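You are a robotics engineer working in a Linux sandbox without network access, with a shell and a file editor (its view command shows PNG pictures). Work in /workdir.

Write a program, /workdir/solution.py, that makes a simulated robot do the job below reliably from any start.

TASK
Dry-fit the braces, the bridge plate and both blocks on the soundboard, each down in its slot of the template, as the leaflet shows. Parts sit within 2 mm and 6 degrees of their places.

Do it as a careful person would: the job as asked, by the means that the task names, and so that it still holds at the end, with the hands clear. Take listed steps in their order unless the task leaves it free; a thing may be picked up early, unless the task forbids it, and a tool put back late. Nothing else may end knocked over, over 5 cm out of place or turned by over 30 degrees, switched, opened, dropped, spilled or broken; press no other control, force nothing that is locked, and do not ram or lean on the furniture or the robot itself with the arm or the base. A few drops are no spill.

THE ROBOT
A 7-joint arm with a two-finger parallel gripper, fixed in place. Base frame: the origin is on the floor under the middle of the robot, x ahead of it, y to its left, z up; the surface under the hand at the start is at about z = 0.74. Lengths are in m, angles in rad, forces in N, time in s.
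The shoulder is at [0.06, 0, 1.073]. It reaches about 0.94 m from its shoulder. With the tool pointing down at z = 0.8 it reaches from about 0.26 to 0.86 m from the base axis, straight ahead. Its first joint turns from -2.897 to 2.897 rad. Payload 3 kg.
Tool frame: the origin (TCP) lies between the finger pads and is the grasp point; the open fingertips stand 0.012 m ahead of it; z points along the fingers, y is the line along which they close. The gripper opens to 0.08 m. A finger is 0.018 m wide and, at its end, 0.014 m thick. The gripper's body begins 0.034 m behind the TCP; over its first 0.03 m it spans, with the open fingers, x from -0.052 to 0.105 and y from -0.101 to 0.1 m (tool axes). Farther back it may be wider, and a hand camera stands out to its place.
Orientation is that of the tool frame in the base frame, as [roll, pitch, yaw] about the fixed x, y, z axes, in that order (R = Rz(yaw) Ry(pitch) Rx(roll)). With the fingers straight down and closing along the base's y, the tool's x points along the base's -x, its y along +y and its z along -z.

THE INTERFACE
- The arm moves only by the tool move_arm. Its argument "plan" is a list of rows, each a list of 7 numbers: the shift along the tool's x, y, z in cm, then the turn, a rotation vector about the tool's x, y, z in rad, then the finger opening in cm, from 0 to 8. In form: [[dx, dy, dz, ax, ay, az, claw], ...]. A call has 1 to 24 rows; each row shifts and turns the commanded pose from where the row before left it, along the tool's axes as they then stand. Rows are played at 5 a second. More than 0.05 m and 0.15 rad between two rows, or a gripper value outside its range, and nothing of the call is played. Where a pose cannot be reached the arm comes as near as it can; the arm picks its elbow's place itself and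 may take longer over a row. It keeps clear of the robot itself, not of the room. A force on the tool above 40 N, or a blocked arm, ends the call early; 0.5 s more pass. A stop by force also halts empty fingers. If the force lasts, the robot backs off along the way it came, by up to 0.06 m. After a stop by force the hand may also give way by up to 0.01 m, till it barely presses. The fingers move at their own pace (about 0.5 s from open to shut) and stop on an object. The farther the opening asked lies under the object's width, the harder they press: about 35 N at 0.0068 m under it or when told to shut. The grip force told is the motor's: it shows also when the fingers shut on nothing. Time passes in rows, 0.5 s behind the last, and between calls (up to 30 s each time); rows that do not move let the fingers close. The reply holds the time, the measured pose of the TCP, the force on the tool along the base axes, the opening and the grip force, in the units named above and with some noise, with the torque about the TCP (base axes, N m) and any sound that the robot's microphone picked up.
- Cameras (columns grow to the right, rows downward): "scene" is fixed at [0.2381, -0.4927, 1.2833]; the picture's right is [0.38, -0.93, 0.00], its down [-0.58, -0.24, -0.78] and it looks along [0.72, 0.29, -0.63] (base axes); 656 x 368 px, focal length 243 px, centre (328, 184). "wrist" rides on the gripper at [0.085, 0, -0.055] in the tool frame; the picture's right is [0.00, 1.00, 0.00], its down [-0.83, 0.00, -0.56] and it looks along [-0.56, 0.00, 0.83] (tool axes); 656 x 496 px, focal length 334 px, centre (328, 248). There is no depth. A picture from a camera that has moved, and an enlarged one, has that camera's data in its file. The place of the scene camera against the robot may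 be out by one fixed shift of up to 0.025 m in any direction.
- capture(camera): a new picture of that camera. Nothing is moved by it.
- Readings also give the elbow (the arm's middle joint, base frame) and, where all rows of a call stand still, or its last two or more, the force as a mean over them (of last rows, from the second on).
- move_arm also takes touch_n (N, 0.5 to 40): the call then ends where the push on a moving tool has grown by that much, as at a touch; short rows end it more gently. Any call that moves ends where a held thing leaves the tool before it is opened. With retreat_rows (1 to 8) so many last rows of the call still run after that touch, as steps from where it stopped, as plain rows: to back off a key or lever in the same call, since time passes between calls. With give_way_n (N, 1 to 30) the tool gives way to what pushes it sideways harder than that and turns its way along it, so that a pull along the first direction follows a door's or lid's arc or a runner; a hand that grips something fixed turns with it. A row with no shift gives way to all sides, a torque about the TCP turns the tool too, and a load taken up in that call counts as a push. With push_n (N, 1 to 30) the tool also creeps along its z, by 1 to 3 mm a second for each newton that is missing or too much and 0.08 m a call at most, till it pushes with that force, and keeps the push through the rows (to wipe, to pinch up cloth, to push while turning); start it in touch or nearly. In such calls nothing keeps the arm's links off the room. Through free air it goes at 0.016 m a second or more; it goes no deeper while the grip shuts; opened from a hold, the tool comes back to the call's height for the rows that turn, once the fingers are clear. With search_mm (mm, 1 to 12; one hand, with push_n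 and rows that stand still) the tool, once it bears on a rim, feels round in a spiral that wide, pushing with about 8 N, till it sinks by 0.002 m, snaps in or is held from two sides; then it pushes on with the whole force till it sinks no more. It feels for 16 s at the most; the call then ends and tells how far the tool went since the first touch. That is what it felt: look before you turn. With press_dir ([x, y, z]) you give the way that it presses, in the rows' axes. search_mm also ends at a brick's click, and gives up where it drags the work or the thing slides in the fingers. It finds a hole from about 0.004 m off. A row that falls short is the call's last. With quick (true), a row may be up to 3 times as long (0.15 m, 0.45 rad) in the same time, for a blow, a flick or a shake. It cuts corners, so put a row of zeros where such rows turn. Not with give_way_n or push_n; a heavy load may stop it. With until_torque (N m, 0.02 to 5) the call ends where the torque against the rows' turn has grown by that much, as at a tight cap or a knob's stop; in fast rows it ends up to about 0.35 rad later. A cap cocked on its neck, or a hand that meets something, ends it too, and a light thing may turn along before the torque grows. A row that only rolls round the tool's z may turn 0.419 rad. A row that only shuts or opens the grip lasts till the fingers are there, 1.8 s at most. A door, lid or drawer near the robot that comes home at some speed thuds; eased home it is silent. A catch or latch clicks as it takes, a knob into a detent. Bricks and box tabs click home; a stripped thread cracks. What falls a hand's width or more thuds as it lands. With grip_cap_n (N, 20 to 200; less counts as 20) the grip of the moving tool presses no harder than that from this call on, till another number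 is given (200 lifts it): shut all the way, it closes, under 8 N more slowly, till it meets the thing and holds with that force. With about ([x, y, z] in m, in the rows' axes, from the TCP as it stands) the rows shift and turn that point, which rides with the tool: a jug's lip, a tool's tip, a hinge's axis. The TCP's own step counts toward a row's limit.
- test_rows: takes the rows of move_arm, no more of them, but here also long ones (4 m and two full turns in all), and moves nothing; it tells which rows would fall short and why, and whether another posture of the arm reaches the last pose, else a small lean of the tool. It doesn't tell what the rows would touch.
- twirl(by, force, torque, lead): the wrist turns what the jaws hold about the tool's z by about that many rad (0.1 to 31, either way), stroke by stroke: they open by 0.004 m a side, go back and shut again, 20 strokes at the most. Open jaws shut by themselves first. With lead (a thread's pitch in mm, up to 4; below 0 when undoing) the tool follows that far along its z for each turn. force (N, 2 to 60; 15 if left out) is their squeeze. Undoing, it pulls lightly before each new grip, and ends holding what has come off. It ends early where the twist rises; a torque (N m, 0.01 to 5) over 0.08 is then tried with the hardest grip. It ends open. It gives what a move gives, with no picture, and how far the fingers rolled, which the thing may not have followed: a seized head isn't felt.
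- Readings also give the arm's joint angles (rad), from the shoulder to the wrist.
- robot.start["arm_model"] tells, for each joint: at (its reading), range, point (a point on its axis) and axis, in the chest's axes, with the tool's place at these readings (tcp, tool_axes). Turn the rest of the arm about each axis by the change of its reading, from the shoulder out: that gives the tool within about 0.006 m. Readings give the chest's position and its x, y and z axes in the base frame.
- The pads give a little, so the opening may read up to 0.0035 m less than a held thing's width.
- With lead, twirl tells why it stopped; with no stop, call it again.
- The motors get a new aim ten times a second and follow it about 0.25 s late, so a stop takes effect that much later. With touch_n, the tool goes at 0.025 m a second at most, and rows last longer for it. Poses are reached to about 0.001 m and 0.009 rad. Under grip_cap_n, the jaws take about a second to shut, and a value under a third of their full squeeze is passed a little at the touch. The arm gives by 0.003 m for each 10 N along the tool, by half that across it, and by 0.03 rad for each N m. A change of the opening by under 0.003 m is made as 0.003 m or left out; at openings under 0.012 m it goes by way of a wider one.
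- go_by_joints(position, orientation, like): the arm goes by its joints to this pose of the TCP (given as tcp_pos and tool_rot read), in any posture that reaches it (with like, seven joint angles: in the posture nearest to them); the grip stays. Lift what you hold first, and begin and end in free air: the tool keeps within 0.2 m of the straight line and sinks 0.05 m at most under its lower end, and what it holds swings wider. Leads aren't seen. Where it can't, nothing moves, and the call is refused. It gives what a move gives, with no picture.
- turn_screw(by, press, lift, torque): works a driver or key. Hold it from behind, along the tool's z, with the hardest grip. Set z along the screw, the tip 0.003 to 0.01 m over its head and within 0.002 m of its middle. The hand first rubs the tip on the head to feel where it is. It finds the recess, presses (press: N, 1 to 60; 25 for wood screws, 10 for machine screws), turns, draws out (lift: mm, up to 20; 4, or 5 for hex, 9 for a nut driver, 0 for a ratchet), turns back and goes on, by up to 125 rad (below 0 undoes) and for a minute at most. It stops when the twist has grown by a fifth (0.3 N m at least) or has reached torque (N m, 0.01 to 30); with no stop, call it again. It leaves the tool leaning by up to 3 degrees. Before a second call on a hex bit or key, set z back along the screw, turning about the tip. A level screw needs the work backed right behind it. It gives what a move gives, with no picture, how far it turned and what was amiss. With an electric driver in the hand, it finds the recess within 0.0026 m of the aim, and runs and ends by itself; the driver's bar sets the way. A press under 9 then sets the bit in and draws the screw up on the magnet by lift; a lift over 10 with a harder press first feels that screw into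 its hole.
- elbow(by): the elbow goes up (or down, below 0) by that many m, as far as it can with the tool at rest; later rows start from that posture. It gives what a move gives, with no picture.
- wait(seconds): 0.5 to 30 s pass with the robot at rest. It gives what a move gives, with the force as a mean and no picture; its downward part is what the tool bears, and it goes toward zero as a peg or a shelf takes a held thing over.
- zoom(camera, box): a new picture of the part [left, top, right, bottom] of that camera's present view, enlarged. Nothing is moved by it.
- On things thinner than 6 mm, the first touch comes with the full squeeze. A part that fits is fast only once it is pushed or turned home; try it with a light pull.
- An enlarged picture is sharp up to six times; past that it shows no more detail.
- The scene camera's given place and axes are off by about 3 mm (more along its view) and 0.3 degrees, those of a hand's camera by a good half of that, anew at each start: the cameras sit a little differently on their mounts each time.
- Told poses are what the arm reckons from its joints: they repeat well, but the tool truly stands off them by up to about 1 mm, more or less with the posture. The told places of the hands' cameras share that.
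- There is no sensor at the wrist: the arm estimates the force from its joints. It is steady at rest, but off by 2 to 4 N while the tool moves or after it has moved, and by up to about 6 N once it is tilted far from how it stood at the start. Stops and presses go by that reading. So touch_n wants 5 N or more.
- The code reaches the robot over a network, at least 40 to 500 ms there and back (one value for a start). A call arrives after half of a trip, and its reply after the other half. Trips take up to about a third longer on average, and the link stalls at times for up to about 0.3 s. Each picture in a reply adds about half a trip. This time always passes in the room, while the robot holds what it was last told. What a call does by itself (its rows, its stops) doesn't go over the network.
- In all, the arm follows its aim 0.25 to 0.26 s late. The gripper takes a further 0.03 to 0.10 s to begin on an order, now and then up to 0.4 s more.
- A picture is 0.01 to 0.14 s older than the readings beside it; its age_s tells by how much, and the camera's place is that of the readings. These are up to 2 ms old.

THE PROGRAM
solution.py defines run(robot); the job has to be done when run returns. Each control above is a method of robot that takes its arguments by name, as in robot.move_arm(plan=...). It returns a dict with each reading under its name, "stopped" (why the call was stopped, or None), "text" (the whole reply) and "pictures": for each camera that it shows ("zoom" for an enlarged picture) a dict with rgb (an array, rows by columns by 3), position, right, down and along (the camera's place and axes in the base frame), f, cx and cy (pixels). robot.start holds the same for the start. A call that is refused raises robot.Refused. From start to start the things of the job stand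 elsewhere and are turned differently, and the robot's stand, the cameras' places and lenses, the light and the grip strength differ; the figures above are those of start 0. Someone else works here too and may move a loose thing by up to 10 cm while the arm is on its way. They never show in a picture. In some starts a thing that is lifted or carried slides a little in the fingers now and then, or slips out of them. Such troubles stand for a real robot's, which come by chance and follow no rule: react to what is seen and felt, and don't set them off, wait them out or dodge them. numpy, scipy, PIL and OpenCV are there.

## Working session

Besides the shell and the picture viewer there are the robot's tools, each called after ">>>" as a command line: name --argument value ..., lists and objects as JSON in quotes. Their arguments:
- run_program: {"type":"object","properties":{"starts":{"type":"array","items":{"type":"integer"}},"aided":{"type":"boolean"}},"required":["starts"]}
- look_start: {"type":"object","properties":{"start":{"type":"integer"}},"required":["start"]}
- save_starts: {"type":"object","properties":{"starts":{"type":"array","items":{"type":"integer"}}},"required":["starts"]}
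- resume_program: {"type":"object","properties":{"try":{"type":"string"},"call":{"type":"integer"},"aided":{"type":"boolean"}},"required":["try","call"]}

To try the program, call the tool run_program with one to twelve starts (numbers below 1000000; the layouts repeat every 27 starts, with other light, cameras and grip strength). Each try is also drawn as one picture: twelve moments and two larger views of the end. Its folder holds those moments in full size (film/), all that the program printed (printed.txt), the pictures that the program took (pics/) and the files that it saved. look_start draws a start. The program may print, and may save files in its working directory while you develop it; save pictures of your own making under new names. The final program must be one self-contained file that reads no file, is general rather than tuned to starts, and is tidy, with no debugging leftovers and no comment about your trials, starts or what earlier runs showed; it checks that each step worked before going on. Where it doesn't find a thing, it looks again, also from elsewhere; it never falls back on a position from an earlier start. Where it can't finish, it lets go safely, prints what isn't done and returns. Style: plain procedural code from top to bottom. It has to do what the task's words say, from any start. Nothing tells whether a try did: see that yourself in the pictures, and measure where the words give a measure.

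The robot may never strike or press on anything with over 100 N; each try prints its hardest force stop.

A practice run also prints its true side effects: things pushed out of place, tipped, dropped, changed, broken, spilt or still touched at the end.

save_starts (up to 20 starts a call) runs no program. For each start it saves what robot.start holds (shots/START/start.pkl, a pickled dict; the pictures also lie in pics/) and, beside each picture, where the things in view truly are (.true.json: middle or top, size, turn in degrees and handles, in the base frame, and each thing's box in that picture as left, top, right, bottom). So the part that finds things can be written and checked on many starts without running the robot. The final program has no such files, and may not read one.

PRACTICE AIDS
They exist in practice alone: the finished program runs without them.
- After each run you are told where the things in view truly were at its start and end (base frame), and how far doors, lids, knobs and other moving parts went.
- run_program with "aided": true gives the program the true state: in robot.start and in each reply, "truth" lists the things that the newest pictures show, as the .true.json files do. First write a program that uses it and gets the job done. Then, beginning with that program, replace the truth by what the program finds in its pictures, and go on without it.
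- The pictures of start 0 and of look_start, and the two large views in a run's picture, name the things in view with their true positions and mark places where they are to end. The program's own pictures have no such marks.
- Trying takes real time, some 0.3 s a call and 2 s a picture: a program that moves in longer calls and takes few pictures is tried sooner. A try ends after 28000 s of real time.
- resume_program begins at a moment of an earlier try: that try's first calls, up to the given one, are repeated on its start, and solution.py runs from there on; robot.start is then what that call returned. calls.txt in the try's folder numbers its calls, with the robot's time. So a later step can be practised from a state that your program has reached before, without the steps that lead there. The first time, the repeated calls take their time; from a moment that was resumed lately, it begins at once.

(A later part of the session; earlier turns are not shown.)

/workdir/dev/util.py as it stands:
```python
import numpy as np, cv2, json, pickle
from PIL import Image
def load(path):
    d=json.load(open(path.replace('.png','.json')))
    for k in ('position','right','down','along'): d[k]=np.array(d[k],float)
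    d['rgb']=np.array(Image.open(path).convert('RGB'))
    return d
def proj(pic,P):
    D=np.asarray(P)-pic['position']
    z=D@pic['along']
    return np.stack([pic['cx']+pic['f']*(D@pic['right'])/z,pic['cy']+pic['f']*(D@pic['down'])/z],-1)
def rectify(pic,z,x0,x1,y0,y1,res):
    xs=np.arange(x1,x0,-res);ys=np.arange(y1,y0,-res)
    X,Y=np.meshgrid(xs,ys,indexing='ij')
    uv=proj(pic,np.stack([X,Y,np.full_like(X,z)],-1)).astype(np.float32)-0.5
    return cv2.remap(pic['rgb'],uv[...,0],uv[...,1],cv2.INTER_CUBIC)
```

View /workdir/start0/pics/000_scene.png

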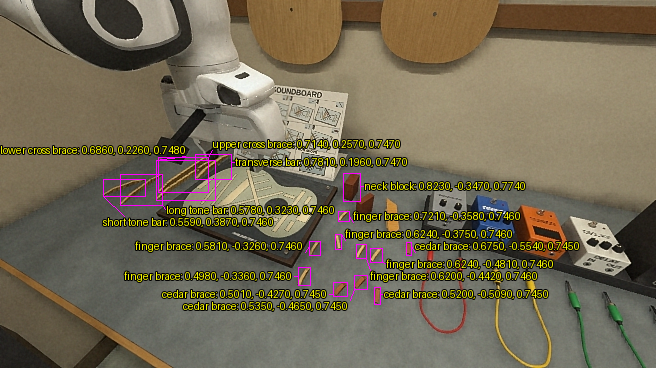

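View /workdir/start0/pics/000_wrist.png

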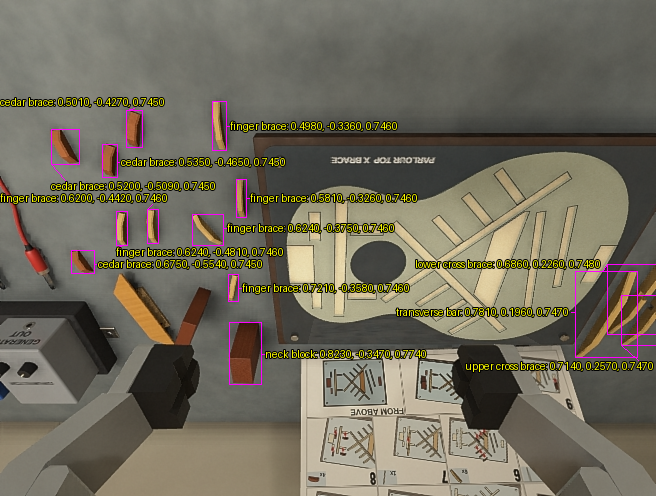

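```bash
cd /workdir; python3 dev/mont.py pics/m.png 3 runs/010_start13/pics/{004,006,008,011,014,018,022,026,030,037,041,043}_wrist.png; cat runs/010_start13/printed.txt; cat runs/010_start19/printed.txt; cat dev/mont.py
```

```text
gap [ 84.9   0.1 -54.3] 0.0799 [ 0.3997 -0.0699  0.9995]
gap [ 85.   -0.2 -54.1] 0.05 [ 0.4006 -0.0698  1.0002]
gap [ 84.9   0.3 -54.3] 0.02 [ 0.3995 -0.07    1.0002]
gap [ 84.8   0.2 -54.1] 0.0 [ 0.4004 -0.0699  1.0003]
he [ 85.1   0.1 -53.3] 0.0795 [ 0.6405 -0.0696  0.861 ]
he [ 86.   -0.5 -53.8] 0.0795 [ 0.6397 -0.0689  0.8592]
he [ 85.6   0.4 -53.9] 0.0795 [ 0.6406 -0.0697  0.8598]
he [ 85.    0.4 -53.5] 0.0795 [ 0.6393 -0.0709  0.8607]
he [ 86.4   0.1 -54.1] 0.0795 [ 0.6396 -0.0705  0.8597]
[0.6, -0.6, 1.2]
touch [ 85.4  -0.  -54.3] 0.0 [ 0.6646 -0.0499  0.7759]
pedal [ 85.6  -0.2 -54. ] 0.0799 [ 0.6192 -0.4494  0.9817]
pedal [ 85.4   0.  -54. ] 0.0799 [ 0.599  -0.5504  0.9796]
gap [ 84.2   0.4 -54.6] 0.0801 [ 0.4006 -0.0698  1.    ]
gap [ 84.1   0.3 -54.6] 0.0499 [ 0.4006 -0.0698  0.9999]
gap [ 84.4   0.1 -54.8] 0.02 [ 0.3996 -0.0699  0.9998]
gap [ 84.4   0.  -54.7] 0.0 [ 0.3997 -0.0707  0.9998]
he [ 84.5   0.3 -54.2] 0.0796 [ 0.6401 -0.0703  0.8596]
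he [ 84.6  -0.5 -54.3] 0.0796 [ 0.6402 -0.0699  0.8603]
he [ 85.2   0.5 -54.3] 0.0796 [ 0.6396 -0.0701  0.86  ]
he [ 83.9   0.5 -54.4] 0.0796 [ 0.6402 -0.0696  0.8604]
he [ 85.3   0.1 -54.3] 0.0796 [ 0.6402 -0.0696  0.8602]
[-0.3, 0.0, -0.3]
touch [ 84.4   0.4 -54.4] 0.0 [ 0.6656 -0.0499  0.7761]
pedal [ 84.8   0.2 -53.7] 0.0801 [ 0.6193 -0.4499  0.9811]
pedal [ 84.9  -0.2 -54.2] 0.0801 [ 0.5996 -0.549   0.9791]
import sys,glob,os
from PIL import Image, ImageDraw
out=sys.argv[1]; cols=int(sys.argv[2]); fs=sys.argv[3:]
ims=[Image.open(f).convert('RGB') for f in fs]
w=max(i.width for i in ims);h=max(i.height for i in ims)
W=Image.new('RGB',(w*cols,h*((len(ims)+cols-1)//cols)))
for k,(i,f) in enumerate(zip(ims,fs)):
    ImageDraw.Draw(i).text((4,4),os.path.basename(f),fill=(255,255,0))
    W.paste(i,((k%cols)*w,(k//cols)*h))
W.save(out)
```

View /workdir/pics/m.png

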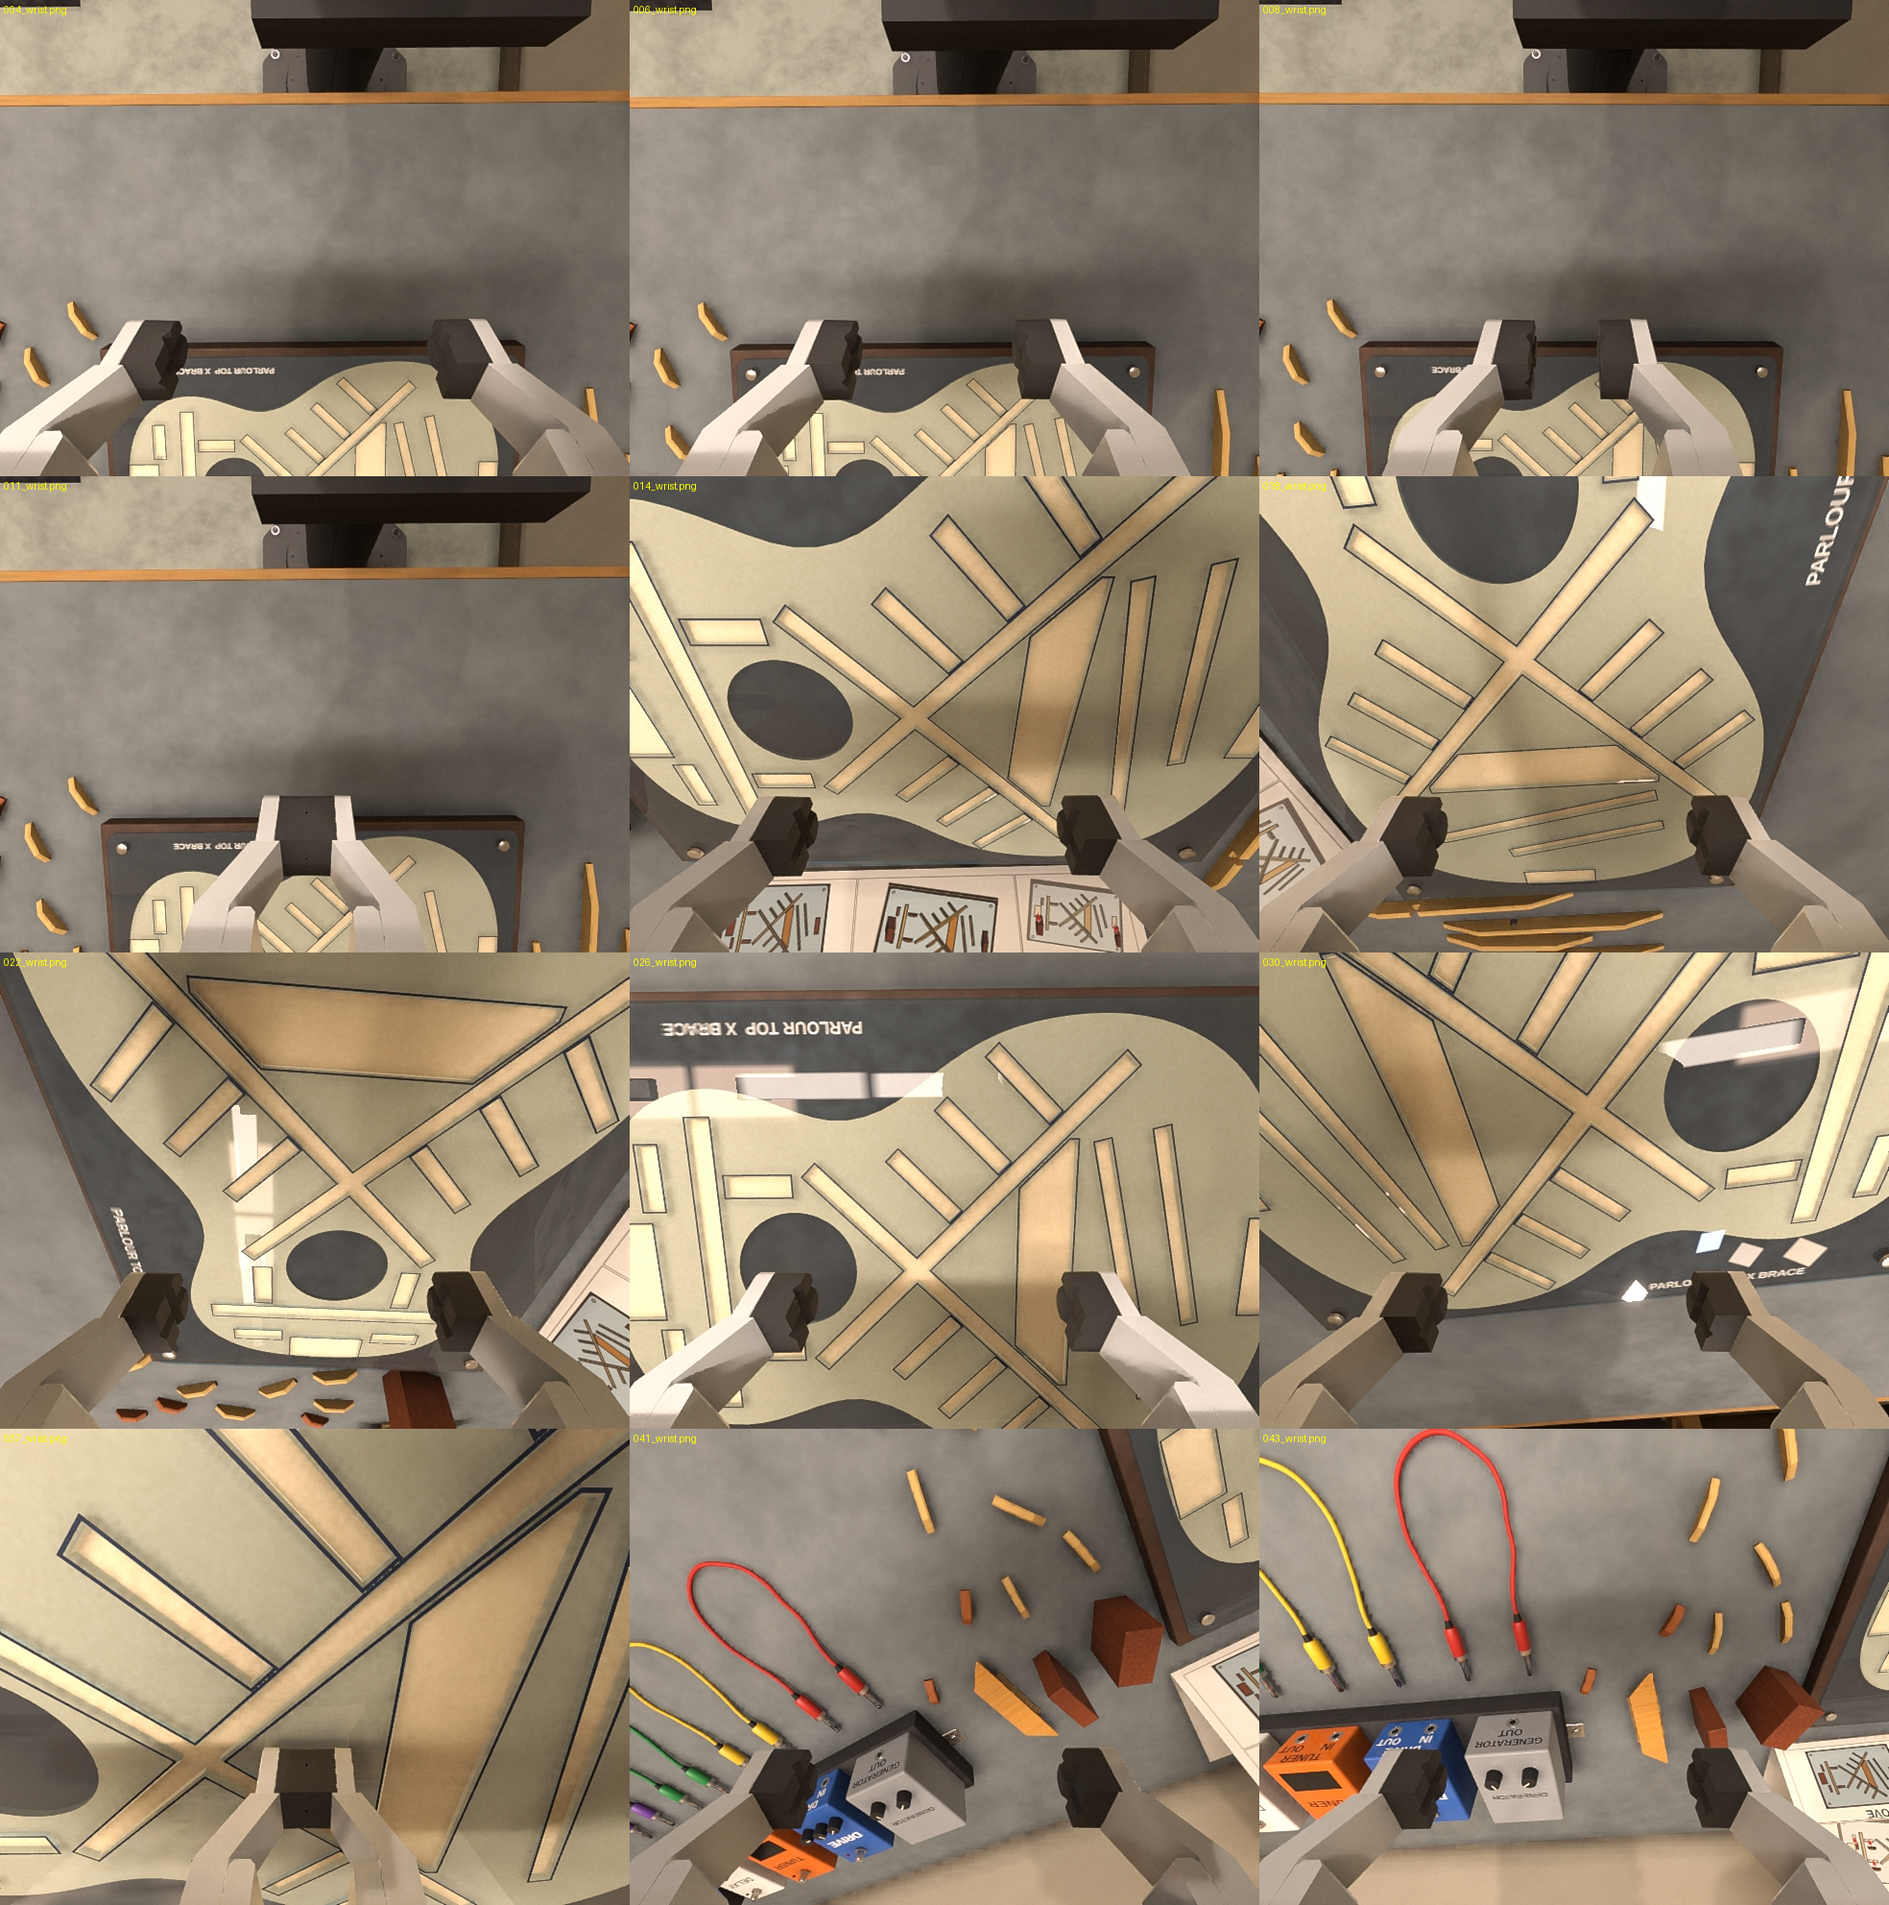

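```bash
cd /workdir; ls runs/009_start0/pics/*.png | tr '\n' ' '; python3 dev/mont.py pics/m.png 3 $(ls runs/009_start0/pics/*.png | sed -n 3,14p)
```

```text
runs/009_start0/pics/000_scene.png runs/009_start0/pics/000_wrist.png runs/009_start0/pics/002_zoom.png runs/009_start0/pics/008_wrist.png runs/009_start0/pics/015_wrist.png runs/009_start0/pics/022_wrist.png runs/009_start0/pics/023_zoom.png runs/009_start0/pics/029_wrist.png runs/009_start0/pics/034_wrist.png runs/009_start0/pics/041_wrist.png runs/009_start0/pics/048_wrist.png runs/009_start0/pics/049_zoom.png runs/009_start0/pics/055_wrist.png runs/009_start0/pics/060_wrist.png runs/009_start0/pics/066_wrist.png runs/009_start0/pics/074_wrist.png runs/009_start0/pics/075_zoom.png runs/009_start0/pics/081_wrist.png 
```

View /workdir/pics/m.png

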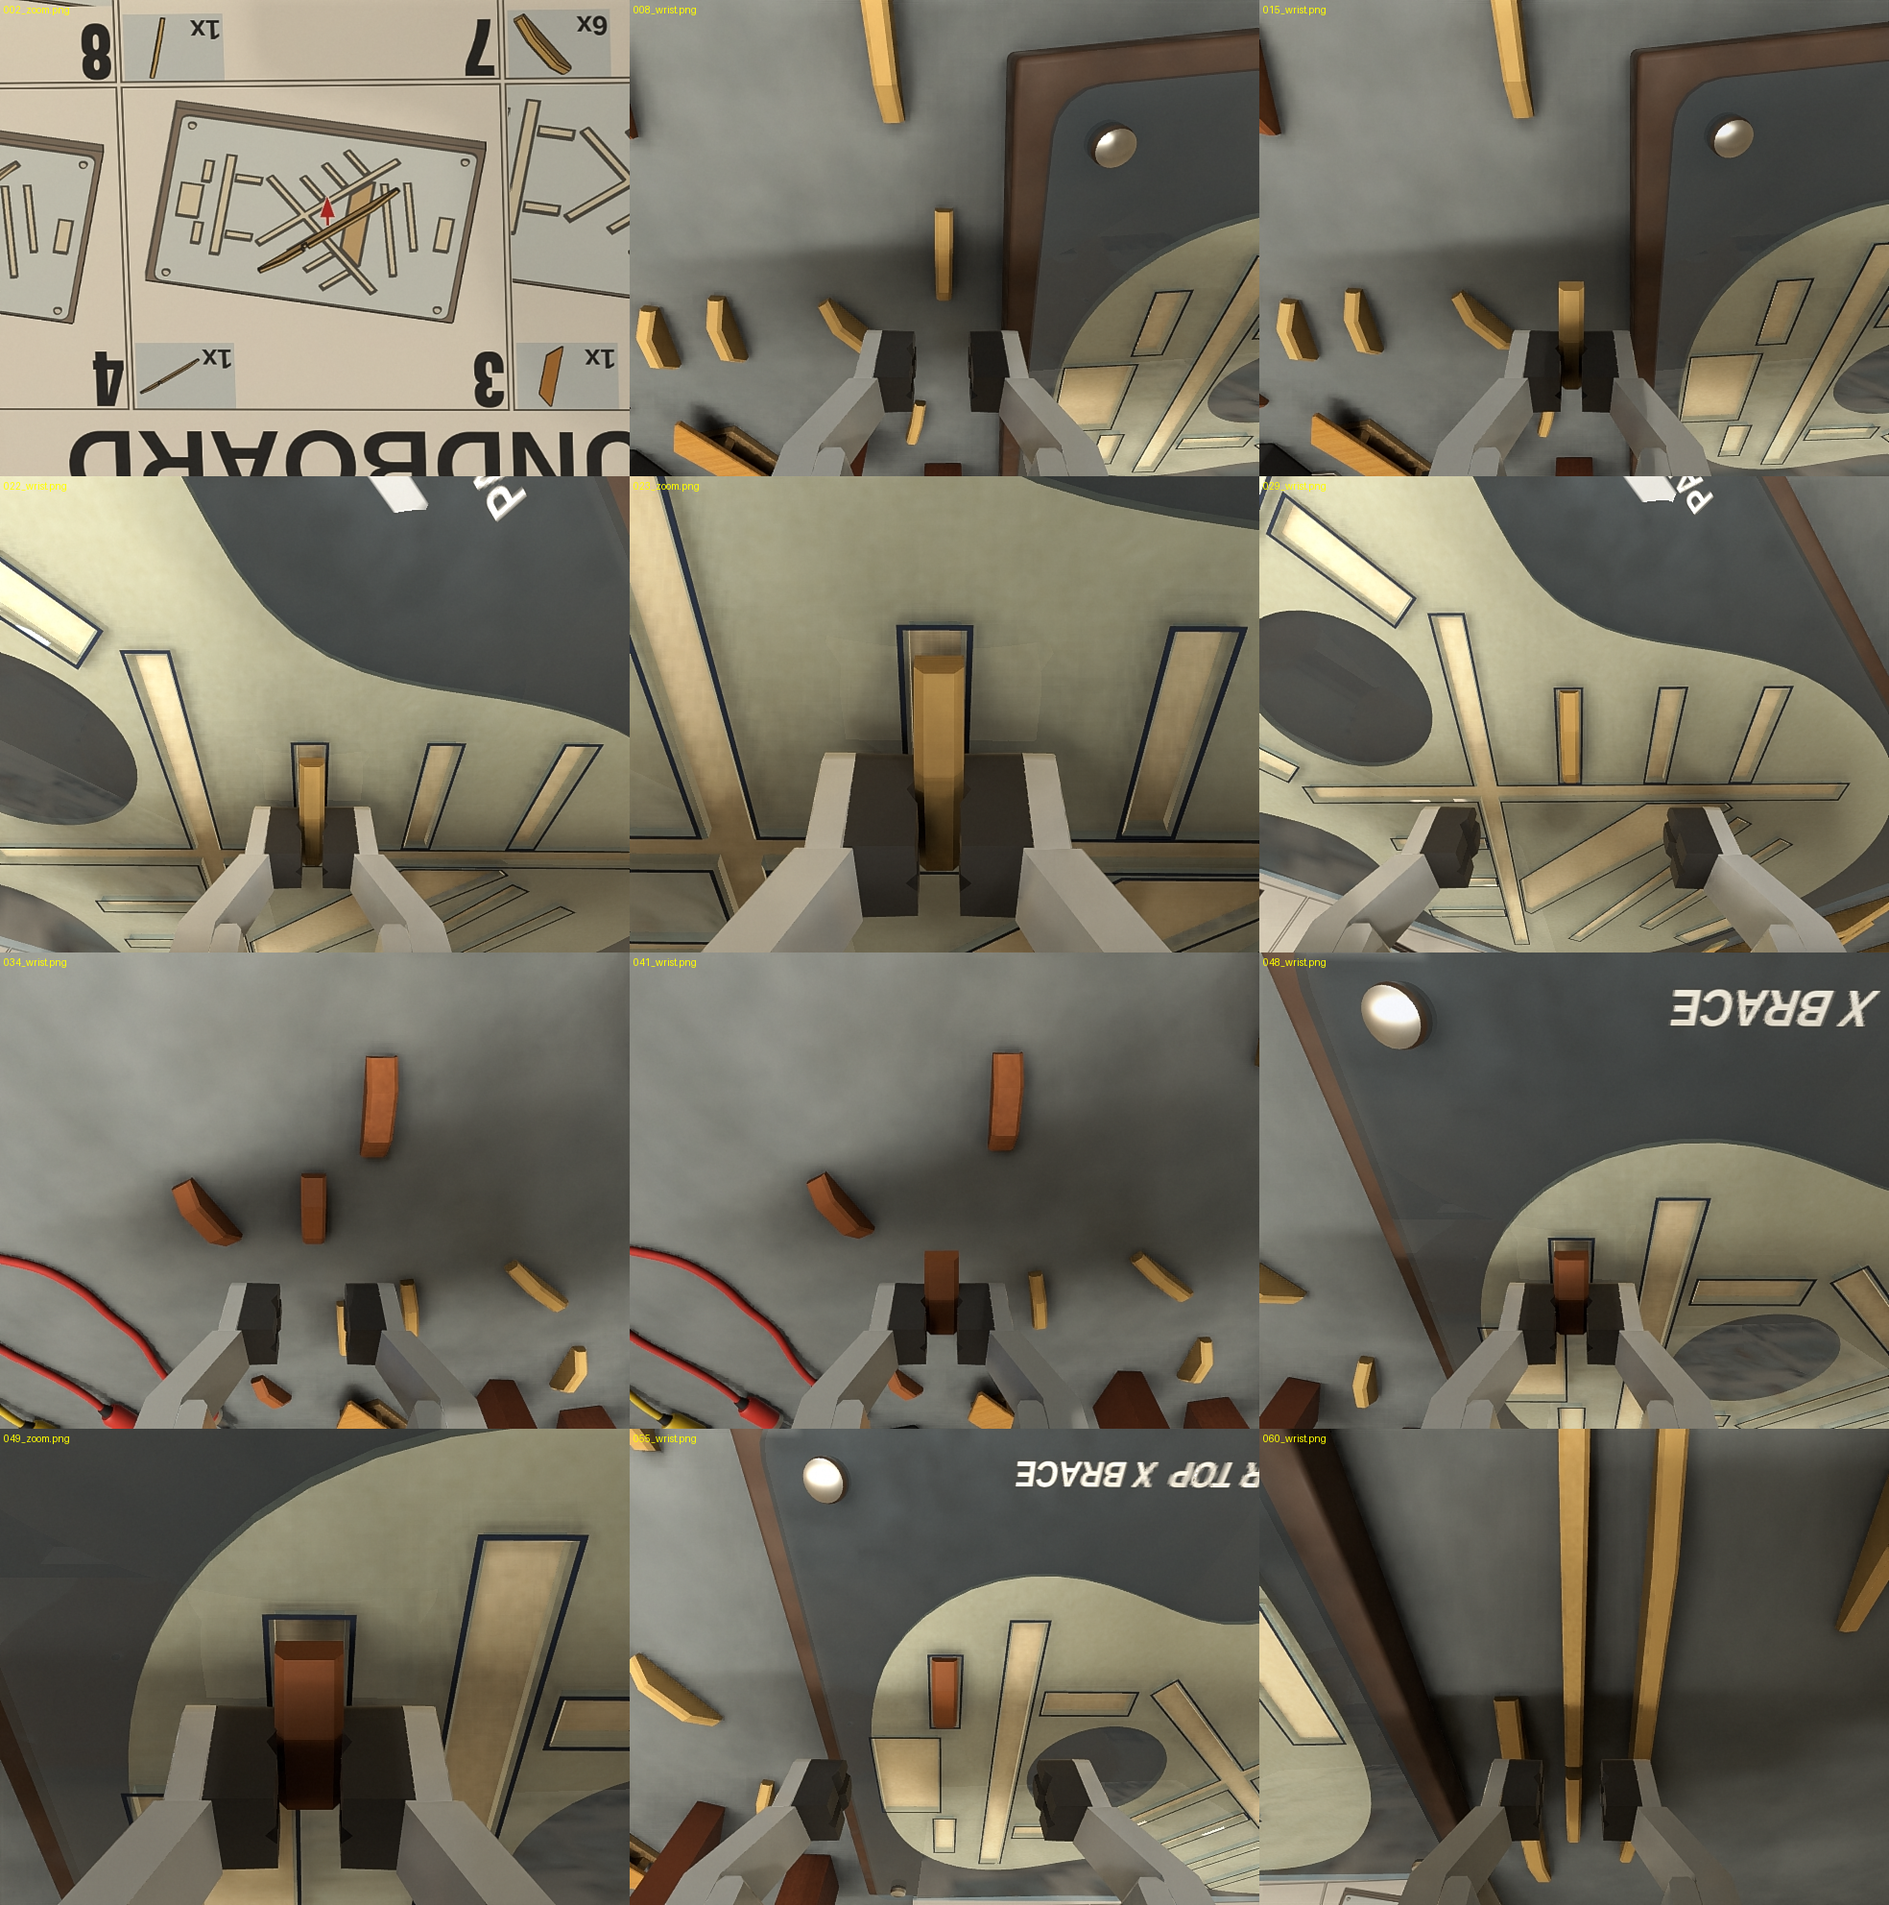

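```bash
cd /workdir; python3 - <<'E'
import json,glob,collections
names=collections.Counter()
for s in range(27):
    T={}
    for f in glob.glob(f'shots/{s}/pics/*.true.json'):
        d=json.load(open(f))
        if s==0: print(f,type(d), (d if isinstance(d,list) else list(d.items()))[:1])
        for t in (d if isinstance(d,list) else d['things']):
            names[t['name']]+=1
print(names)
E
python3 - <<'E'
import sys; sys.path.insert(0,'/workdir/dev')
from util import *
ims=[]
for s in range(27):
    d=pickle.load(open(f'/workdir/shots/{s}/start.pkl','rb')); p=d['pictures']['wrist']
    sh=0.1 if s in(1,2,21) else 0
    im=rectify(p,0.74,0.70,1.0,-0.65+sh,0.3+sh,0.0015).copy()
    for x in (0.8,0.85,0.9): cv2.line(im,(0,int((1-x)/0.0015)),(700,int((1-x)/0.0015)),(0,255,0),1)
    for y in (-0.3,0,0.2): cv2.line(im,(int((0.3-y)/0.0015),0),(int((0.3-y)/0.0015),200),(0,255,0),1)
    cv2.putText(im,str(s),(5,15),0,0.6,(255,0,0),2); ims.append(im[:200,:633])
Image.fromarray(np.vstack([np.hstack(ims[i:i+3]) for i in range(0,27,3)])).save('/workdir/pics/m.png')
E
```

```text
shots/0/pics/000_wrist.true.json <class 'dict'> [('time_s', 0.0)]
shots/0/pics/000_scene.true.json <class 'dict'> [('time_s', 0.0)]
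Counter({'finger brace': 310, 'cedar brace': 208, 'lower cross brace': 54, 'upper cross brace': 54, 'transverse bar': 54, 'long tone bar': 54, 'neck block': 54, 'short tone bar': 52, 'tail block': 8, 'bridge plate': 6})
```

View /workdir/pics/m.png

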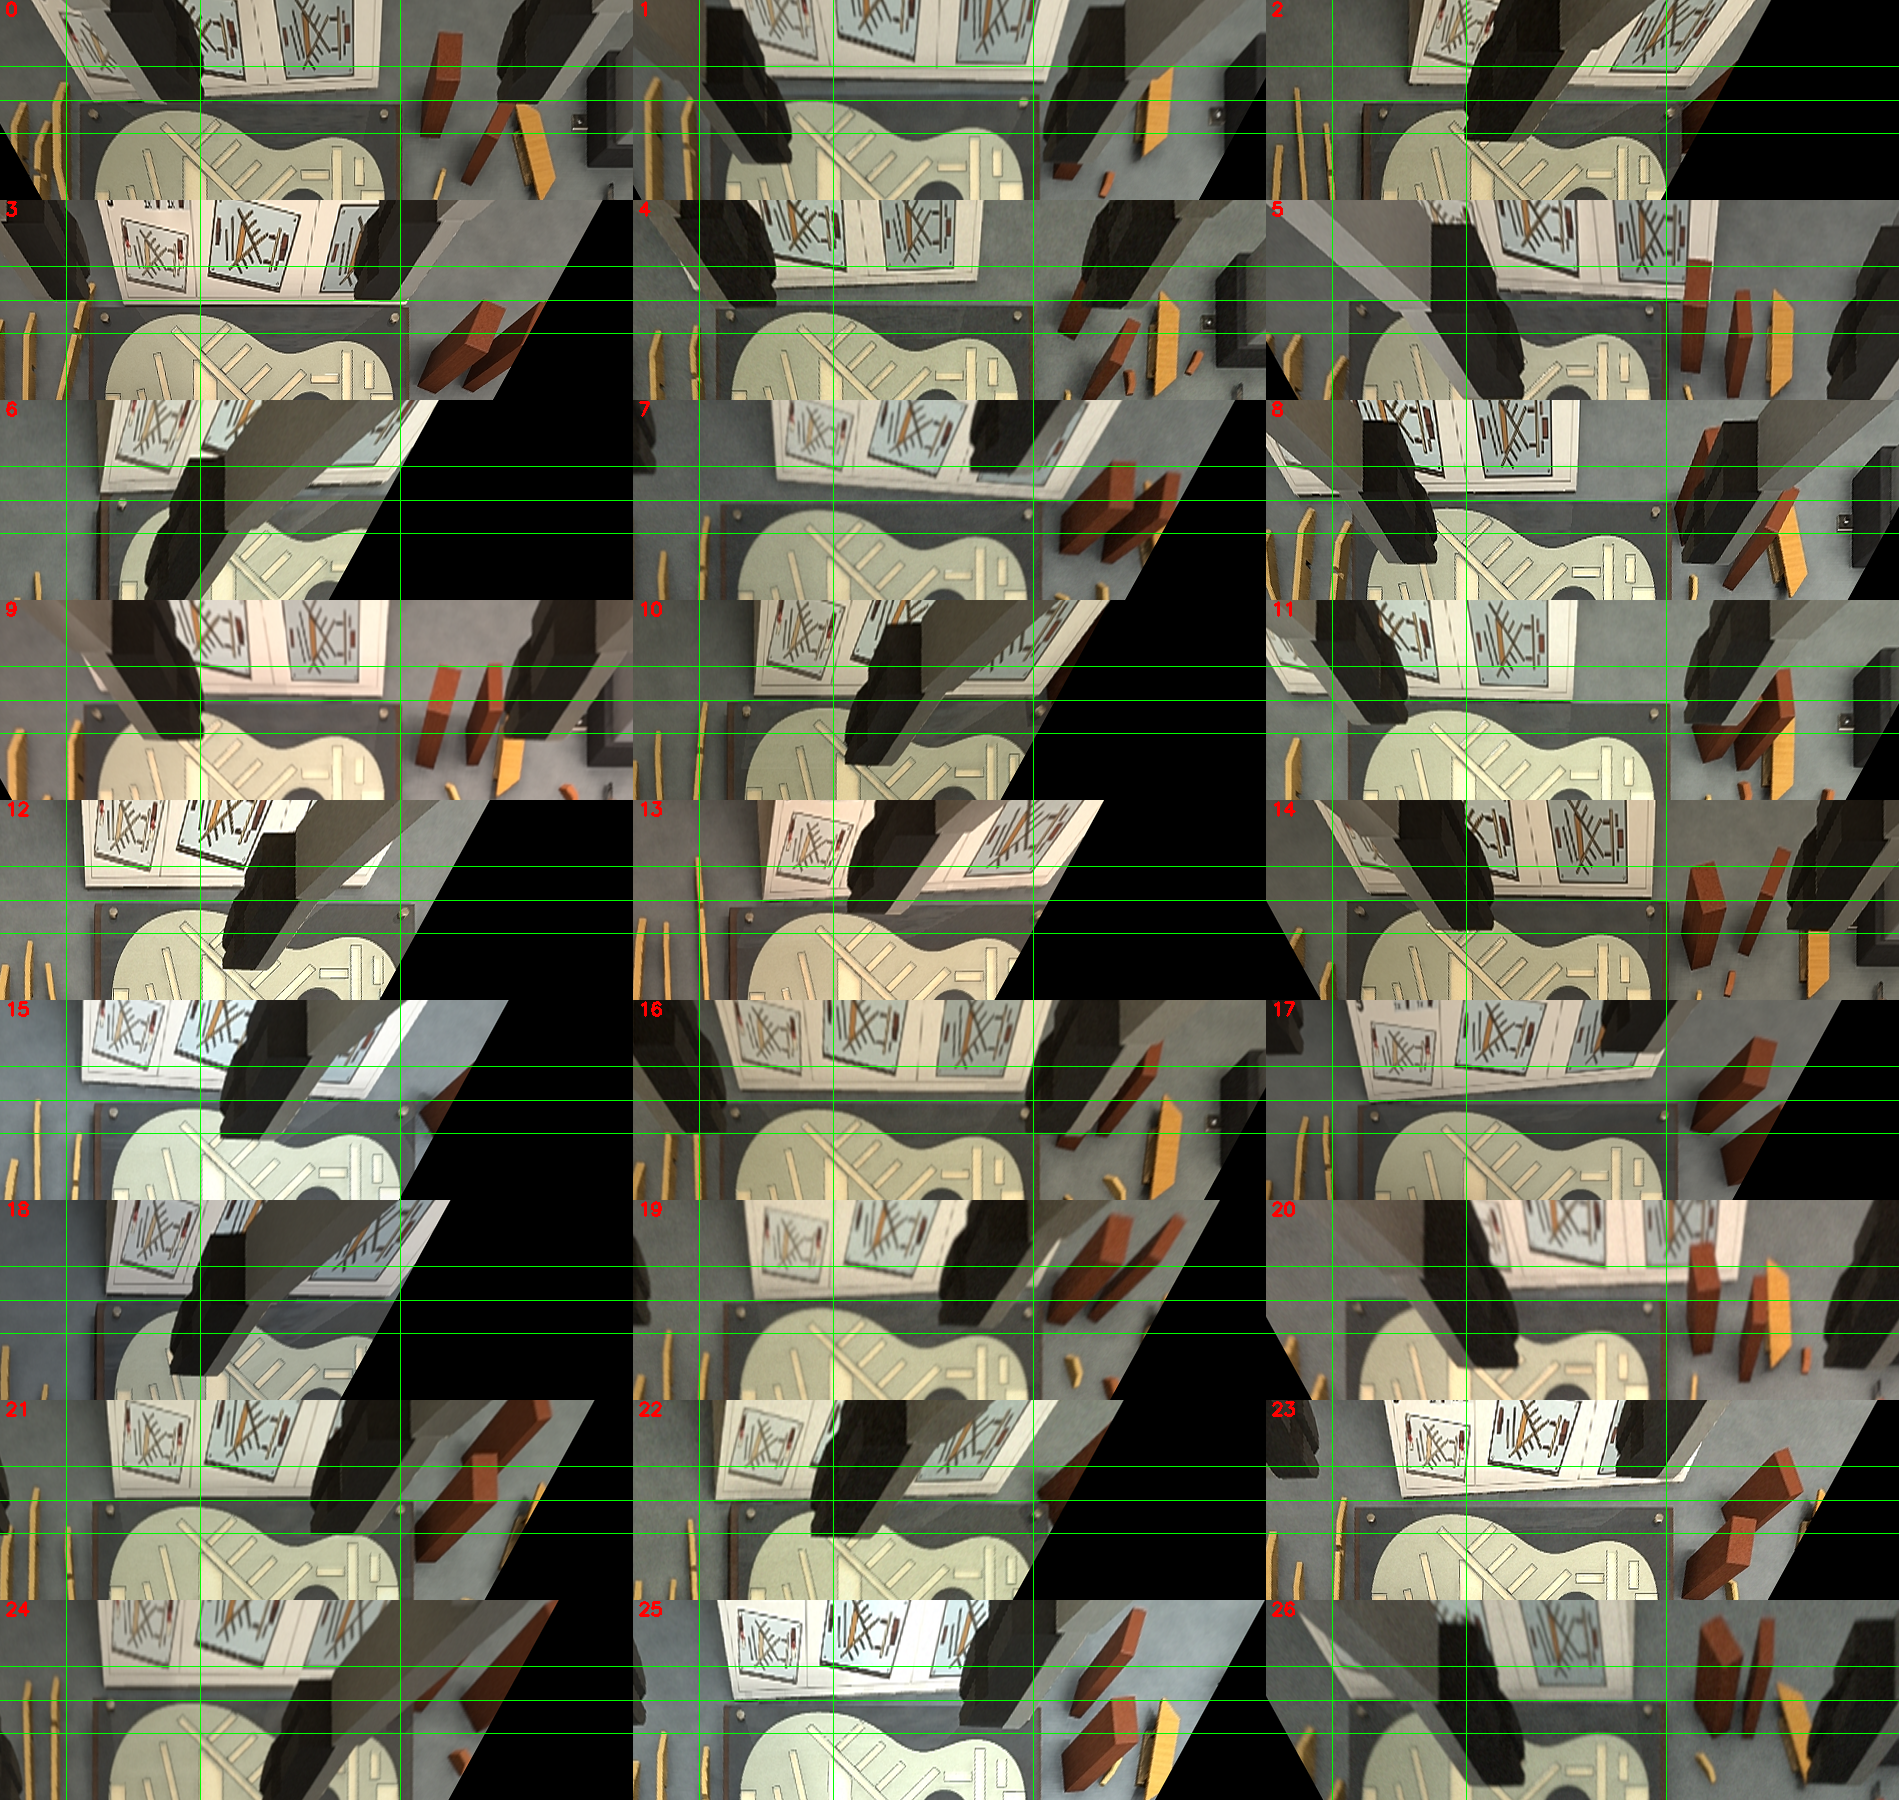

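```bash
mkdir -p /workdir/src; cd /workdir; python3 - <<'E'
import pickle,numpy as np
d=pickle.load(open('shots/0/start.pkl','rb'))
for k,v in d.items():
    if k not in('pictures','text','truth'): print(k,v)
print(d['pictures']['wrist'].keys())
for s in range(27):
    d=pickle.load(open(f'shots/{s}/start.pkl','rb')); print(s,d['tcp_pos'],np.round(d['tool_rot'],2),d['chest position'],np.round(d['joint angles'],2))
E
cat runs/009_start0/solution.py | sed -n 32,100p; ls runs/009_start0/pics | head -12
```

```text
stopped None
t 0.0
tcp_pos [0.4922, -0.2223, 1.0503]
tool_rot [-3.142, 0.0, -3.141]
force [0.0, 0.0, 0.0]
torque [0.0, 0.0, 0.0]
opening 0.0801
grip_force 0.1
joint angles [0.475, -0.264, -0.911, 2.302, -0.244, 1.018, -0.29]
elbow [0.0599, -0.073, 1.391]
chest position [0.0, -0.0, 1.0731]
chest axes [[1.0, 0.0, 0.0], [0.0, 1.0, 0.0], [0.0, 0.0, 1.0]]
arm_model {'at': [0.47456, -0.26372, -0.91089, 2.30174, -0.24382, 1.0177, -0.28955], 'range': [[-2.86234, 2.86234], [-1.72788, 1.72788], [-2.86234, 2.86234], [0.10472, 3.03687], [-2.86234, 2.86234], [-0.57596, 3.12414], [-3.64774, 2.07694]], 'point': [[0.06, 0.0, 0.0], [0.06, 0.0, 0.0], [-0.0133, -0.0377, 0.3051], [0.0599, -0.0733, 0.3183], [0.4077, -0.1975, 0.1846], [0.4077, -0.1975, 0.1846], [0.4921, -0.2225, 0.0776]], 'axis': [[0.0, 0.0, 1.0], [-0.457, 0.8895, 0.0], [-0.2319, -0.1191, 0.9654], [0.3983, 0.8938, 0.206], [0.8156, -0.2423, -0.5255], [0.2852, 0.9585, 0.0006], [0.0, 0.0007, -1.0]], 'slides': [False, False, False, False, False, False, False], 'tcp': [0.4921, -0.2224, -0.0224], 'tool_axes': [[-1.0, -0.0004, 0.0], [-0.0004, 1.0, 0.0007], [0.0, 0.0007, -1.0]]}
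dict_keys(['position', 'right', 'down', 'along', 'f', 'cx', 'cy', 'age_s', 'rgb'])
0 [0.4922, -0.2223, 1.0503] [-3.14  0.   -3.14] [0.0, -0.0, 1.0731] [ 0.48 -0.26 -0.91  2.3  -0.24  1.02 -0.29]
1 [0.4676, -0.0336, 0.9843] [-3.14  0.   -3.14] [0.0, 0.0, 1.0729] [-0.06 -0.29 -0.02  2.63 -0.01  0.8  -0.08]
2 [0.4126, 0.3351, 1.079] [3.14 0.   3.14] [-0.0001, -0.0001, 1.073] [ 0.75 -0.19  0.01  2.26  0.    1.07  0.76]
3 [0.5427, -0.0315, 1.022] [-3.14 -0.    3.14] [-0.0, -0.0, 1.073] [ 0.09 -0.13 -0.15  2.35 -0.02  0.92 -0.05]
4 [0.4617, -0.1497, 1.0818] [-3.14  0.   -3.14] [-0.0, -0.0, 1.073] [-0.2  -0.37 -0.15  2.43 -0.06  1.08 -0.31]
5 [0.3449, -0.3058, 1.0724] [-3.14  0.    3.14] [0.0, -0.0, 1.0731] [ 0.05 -0.57 -0.79  2.46 -0.44  1.14 -0.46]
6 [0.4004, 0.274, 0.997] [-3.14  0.    3.14] [0.0002, -0.0003, 1.073] [ 0.66 -0.23  0.02  2.53  0.    0.84  0.67]
7 [0.5159, 0.0255, 1.0726] [ 3.14  0.   -3.14] [0.0, -0.0, 1.0729] [ 0.02 -0.27  0.03  2.37  0.01  1.05  0.05]
8 [0.4655, -0.1352, 1.0058] [-3.14 -0.   -3.14] [0.0001, -0.0, 1.0728] [ 0.08 -0.3  -0.4   2.55 -0.15  0.87 -0.21]
9 [0.4266, -0.2306, 1.074] [-3.14  0.   -3.14] [0.0, -0.0001, 1.073] [ 0.23 -0.47 -0.73  2.42 -0.35  1.11 -0.28]
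10 [0.4803, 0.1651, 0.9894] [ 3.14  0.   -3.14] [0.0, 0.0, 1.0729] [ 0.37 -0.18  0.    2.5   0.    0.82  0.37]
11 [0.496, -0.1314, 1.0276] [ 3.14  0.   -3.14] [0.0001, 0.0003, 1.0732] [ 0.18 -0.25 -0.46  2.44 -0.14  0.93 -0.19]
12 [0.4787, 0.1448, 0.9852] [-3.14  0.    3.14] [-0.0001, 0.0, 1.0731] [ 0.32 -0.19  0.01  2.53  0.    0.81  0.33]
13 [0.5114, 0.1986, 1.0418] [ 3.14  0.   -3.14] [-0.0, -0.0, 1.0732] [ 0.41 -0.13  0.    2.3   0.    0.97  0.41]
14 [0.4561, -0.2569, 1.0452] [ 3.14  0.   -3.14] [0.0001, 0.0001, 1.0729] [ 0.34 -0.3  -0.87  2.35 -0.27  1.01 -0.37]
15 [0.4539, 0.1803, 1.0509] [ 3.14  0.   -3.14] [0.0, 0.0, 1.0728] [ 0.43 -0.32  0.    2.47  0.    0.99  0.43]
16 [0.4447, -0.0624, 1.062] [-3.14  0.   -3.14] [-0.0, 0.0001, 1.073] [-0.14 -0.48 -0.02  2.58 -0.01  1.04 -0.15]
17 [0.5506, 0.0342, 1.0599] [ 3.14  0.   -3.14] [-0.0, -0.0001, 1.073] [ 0.06 -0.15  0.01  2.27  0.    1.02  0.07]
18 [0.4627, 0.2256, 1.0001] [3.14 0.   3.14] [0.0, 0.0001, 1.073] [ 0.51 -0.16  0.    2.45  0.    0.85  0.51]
19 [0.4653, 0.0595, 1.0538] [-3.14  0.   -3.14] [0.0001, 0.0001, 1.073] [ 0.14 -0.4   0.    2.53  0.    1.01  0.14]
20 [0.3793, -0.3025, 1.0683] [ 3.14  0.   -3.14] [-0.0002, -0.0001, 1.073] [ 0.11 -0.47 -0.8   2.41 -0.37  1.1  -0.46]
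21 [0.4288, 0.1693, 1.0541] [-3.14  0.    3.14] [0.0, -0.0001, 1.0729] [ 0.43 -0.41  0.    2.54  0.    1.01  0.43]
22 [0.4051, 0.2666, 1.0846] [ 3.14 -0.    3.14] [-0.0, -0.0, 1.073] [ 0.63 -0.35  0.03  2.4   0.01  1.09  0.65]
23 [0.5293, -0.0045, 1.0627] [ 3.14 -0.   -3.14] [0.0001, 0.0002, 1.073] [-0.   -0.22 -0.01  2.34 -0.    1.03 -0.01]
24 [0.4012, 0.0902, 0.995] [-3.14  0.   -3.14] [0.0001, -0.0, 1.0728] [ 0.26 -0.5   0.    2.78  0.    0.86  0.26]
25 [0.4297, 0.038, 1.0853] [-3.14  0.    3.14] [0.0001, -0.0001, 1.073] [ 0.1  -0.56  0.    2.58  0.    1.12  0.1 ]
26 [0.3844, -0.2958, 1.0447] [-3.14  0.   -3.14] [0.0002, 0.0001, 1.073] [ 0.12 -0.44 -0.82  2.45 -0.37  1.03 -0.45]
    z=d@[-0.562,0,0.827]; u=328+334.4*d[1]/z; v=248+334.4*(d@[-0.827,0,-0.562])/z
    u=np.clip(u,328/k,656-328/k); v=np.clip(v,248/k,496-248/k)
    return robot.zoom(camera='wrist',box=[int(u-328/k),int(v-248/k),int(u+328/k),int(v+248/k)])
def zoomscene(robot,P,k):
    s=robot.start['pictures']['scene']; d=np.array(P)-s['position']; z=d@s['along']
    u=328+s['f']*(d@s['right'])/z; v=184+s['f']*(d@s['down'])/z
    u=np.clip(u,328/k,656-328/k); v=np.clip(v,184/k,368-184/k)
    return robot.zoom(camera='scene',box=[int(u-328/k),int(v-184/k),int(u+328/k),int(v+184/k)])
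class C: p=None;R=None
def cmd(robot,p,R,claw,step=0.04,astep=0.14,hold=0,**kw):
    p0,R0=C.p,C.R; p=np.array(p,float)
    rv=Rot.from_matrix(R0.T@R).as_rotvec()
    n=int(max(1,np.ceil(np.linalg.norm(p-p0)/step),np.ceil(np.linalg.norm(rv)/astep)))
    rows=[];Rk=R0
    for k in range(n):
        rows.append([*(Rk.T@(p-p0)/n*100),*(rv/n),claw*100]); Rk=Rk@Rot.from_rotvec(rv/n).as_matrix()
    rows+=[[0]*6+[claw*100]]*hold
    S.last=robot.move_arm(plan=[[float(x) for x in r] for r in rows],**kw)
    C.p,C.R=p,R
    if S.last['stopped'] or 'stopped in' in S.last['text']: C.p=pose(S.last)[0]; print(S.last['stopped'],S.last['text'].split('\n')[-1])
def err(tag,p,R):
    p1,R1=pose(S.last); e=p1-np.array(p); w=Rot.from_matrix(R1@R.T).as_rotvec()
    print(tag,(e*1000).round(1),(w*1000).round(0),S.last['force'],S.last['opening'],S.last['grip_force']); return e,w
def fine(robot,p,R,claw,n=2):
    cmd(robot,p,R,claw)
    for i in range(n):
        e,w=err(' fine',p,R)
        cmd(robot,C.p-e,Rot.from_rotvec(-w).as_matrix()@C.R,claw)
    err(' done',p,R)
def pp(robot,src,yaw,dst,dyaw,w,tip=0.004,z0=0.74):
    R=Rz(np.radians(yaw))@DOWN; R2=Rz(np.radians(dyaw))@DOWN
    cmd(robot,[*C.p[:2],0.83],C.R,w+0.01)
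    cmd(robot,[*src,0.83],R,w+0.01)
    cmd(robot,[*src,0.80],R,w+0.01); cap(robot)
    fine(robot,[*src,z0+0.012+tip],R,w+0.01)
    cmd(robot,C.p,C.R,0); err('grip',[*src,z0+0.012+tip],R)
    cmd(robot,C.p+[0,0,0.05],C.R,0); err('lift',C.p,C.R); cap(robot)
    cmd(robot,[*dst,0.81],R2,0)
    fine(robot,[*dst,0.761+0.012+tip+0.006],R2,0,3); cap(robot,[[164,200,492,448]])
    cmd(robot,C.p-[0,0,0.008],C.R,0,step=0.001,touch_n=6); err('down',[*dst,0.761+0.012+tip],R2)
    cmd(robot,C.p,C.R,w+0.006); err('open',[*dst,0.761+0.012+tip],R2)
    cmd(robot,C.p+[0,0,0.04],C.R,w+0.006); 
    cmd(robot,C.p,C.R,0.06); cap(robot)
def run(robot):
    S.last=robot.start; C.p,C.R=pose(S.last)
    cmd(robot,[0.62,-0.05,0.98],Ry(-0.5)@DOWN,0.08); zoomat(robot,[0.97,-0.1,0.94],5)
    cmd(robot,[0.62,-0.3,0.9],DOWN,0.08)
    O=np.array([0.665,-0.0850])
    pp(robot,(0.581,-0.326),-5,O+[-0.05127,0.0053],45,0.007)
    pp(robot,(0.535,-0.465),-22,O+[-0.057,-0.153],0,0.010)
    pp(robot,(0.686,0.226),-2,O+[-0.03005,0.03005],-45,0.008)
000_scene.json
000_scene.png
000_wrist.json
000_wrist.png
002_zoom.json
002_zoom.png
008_wrist.json
008_wrist.png
015_wrist.json
015_wrist.png
022_wrist.json
022_wrist.png
```

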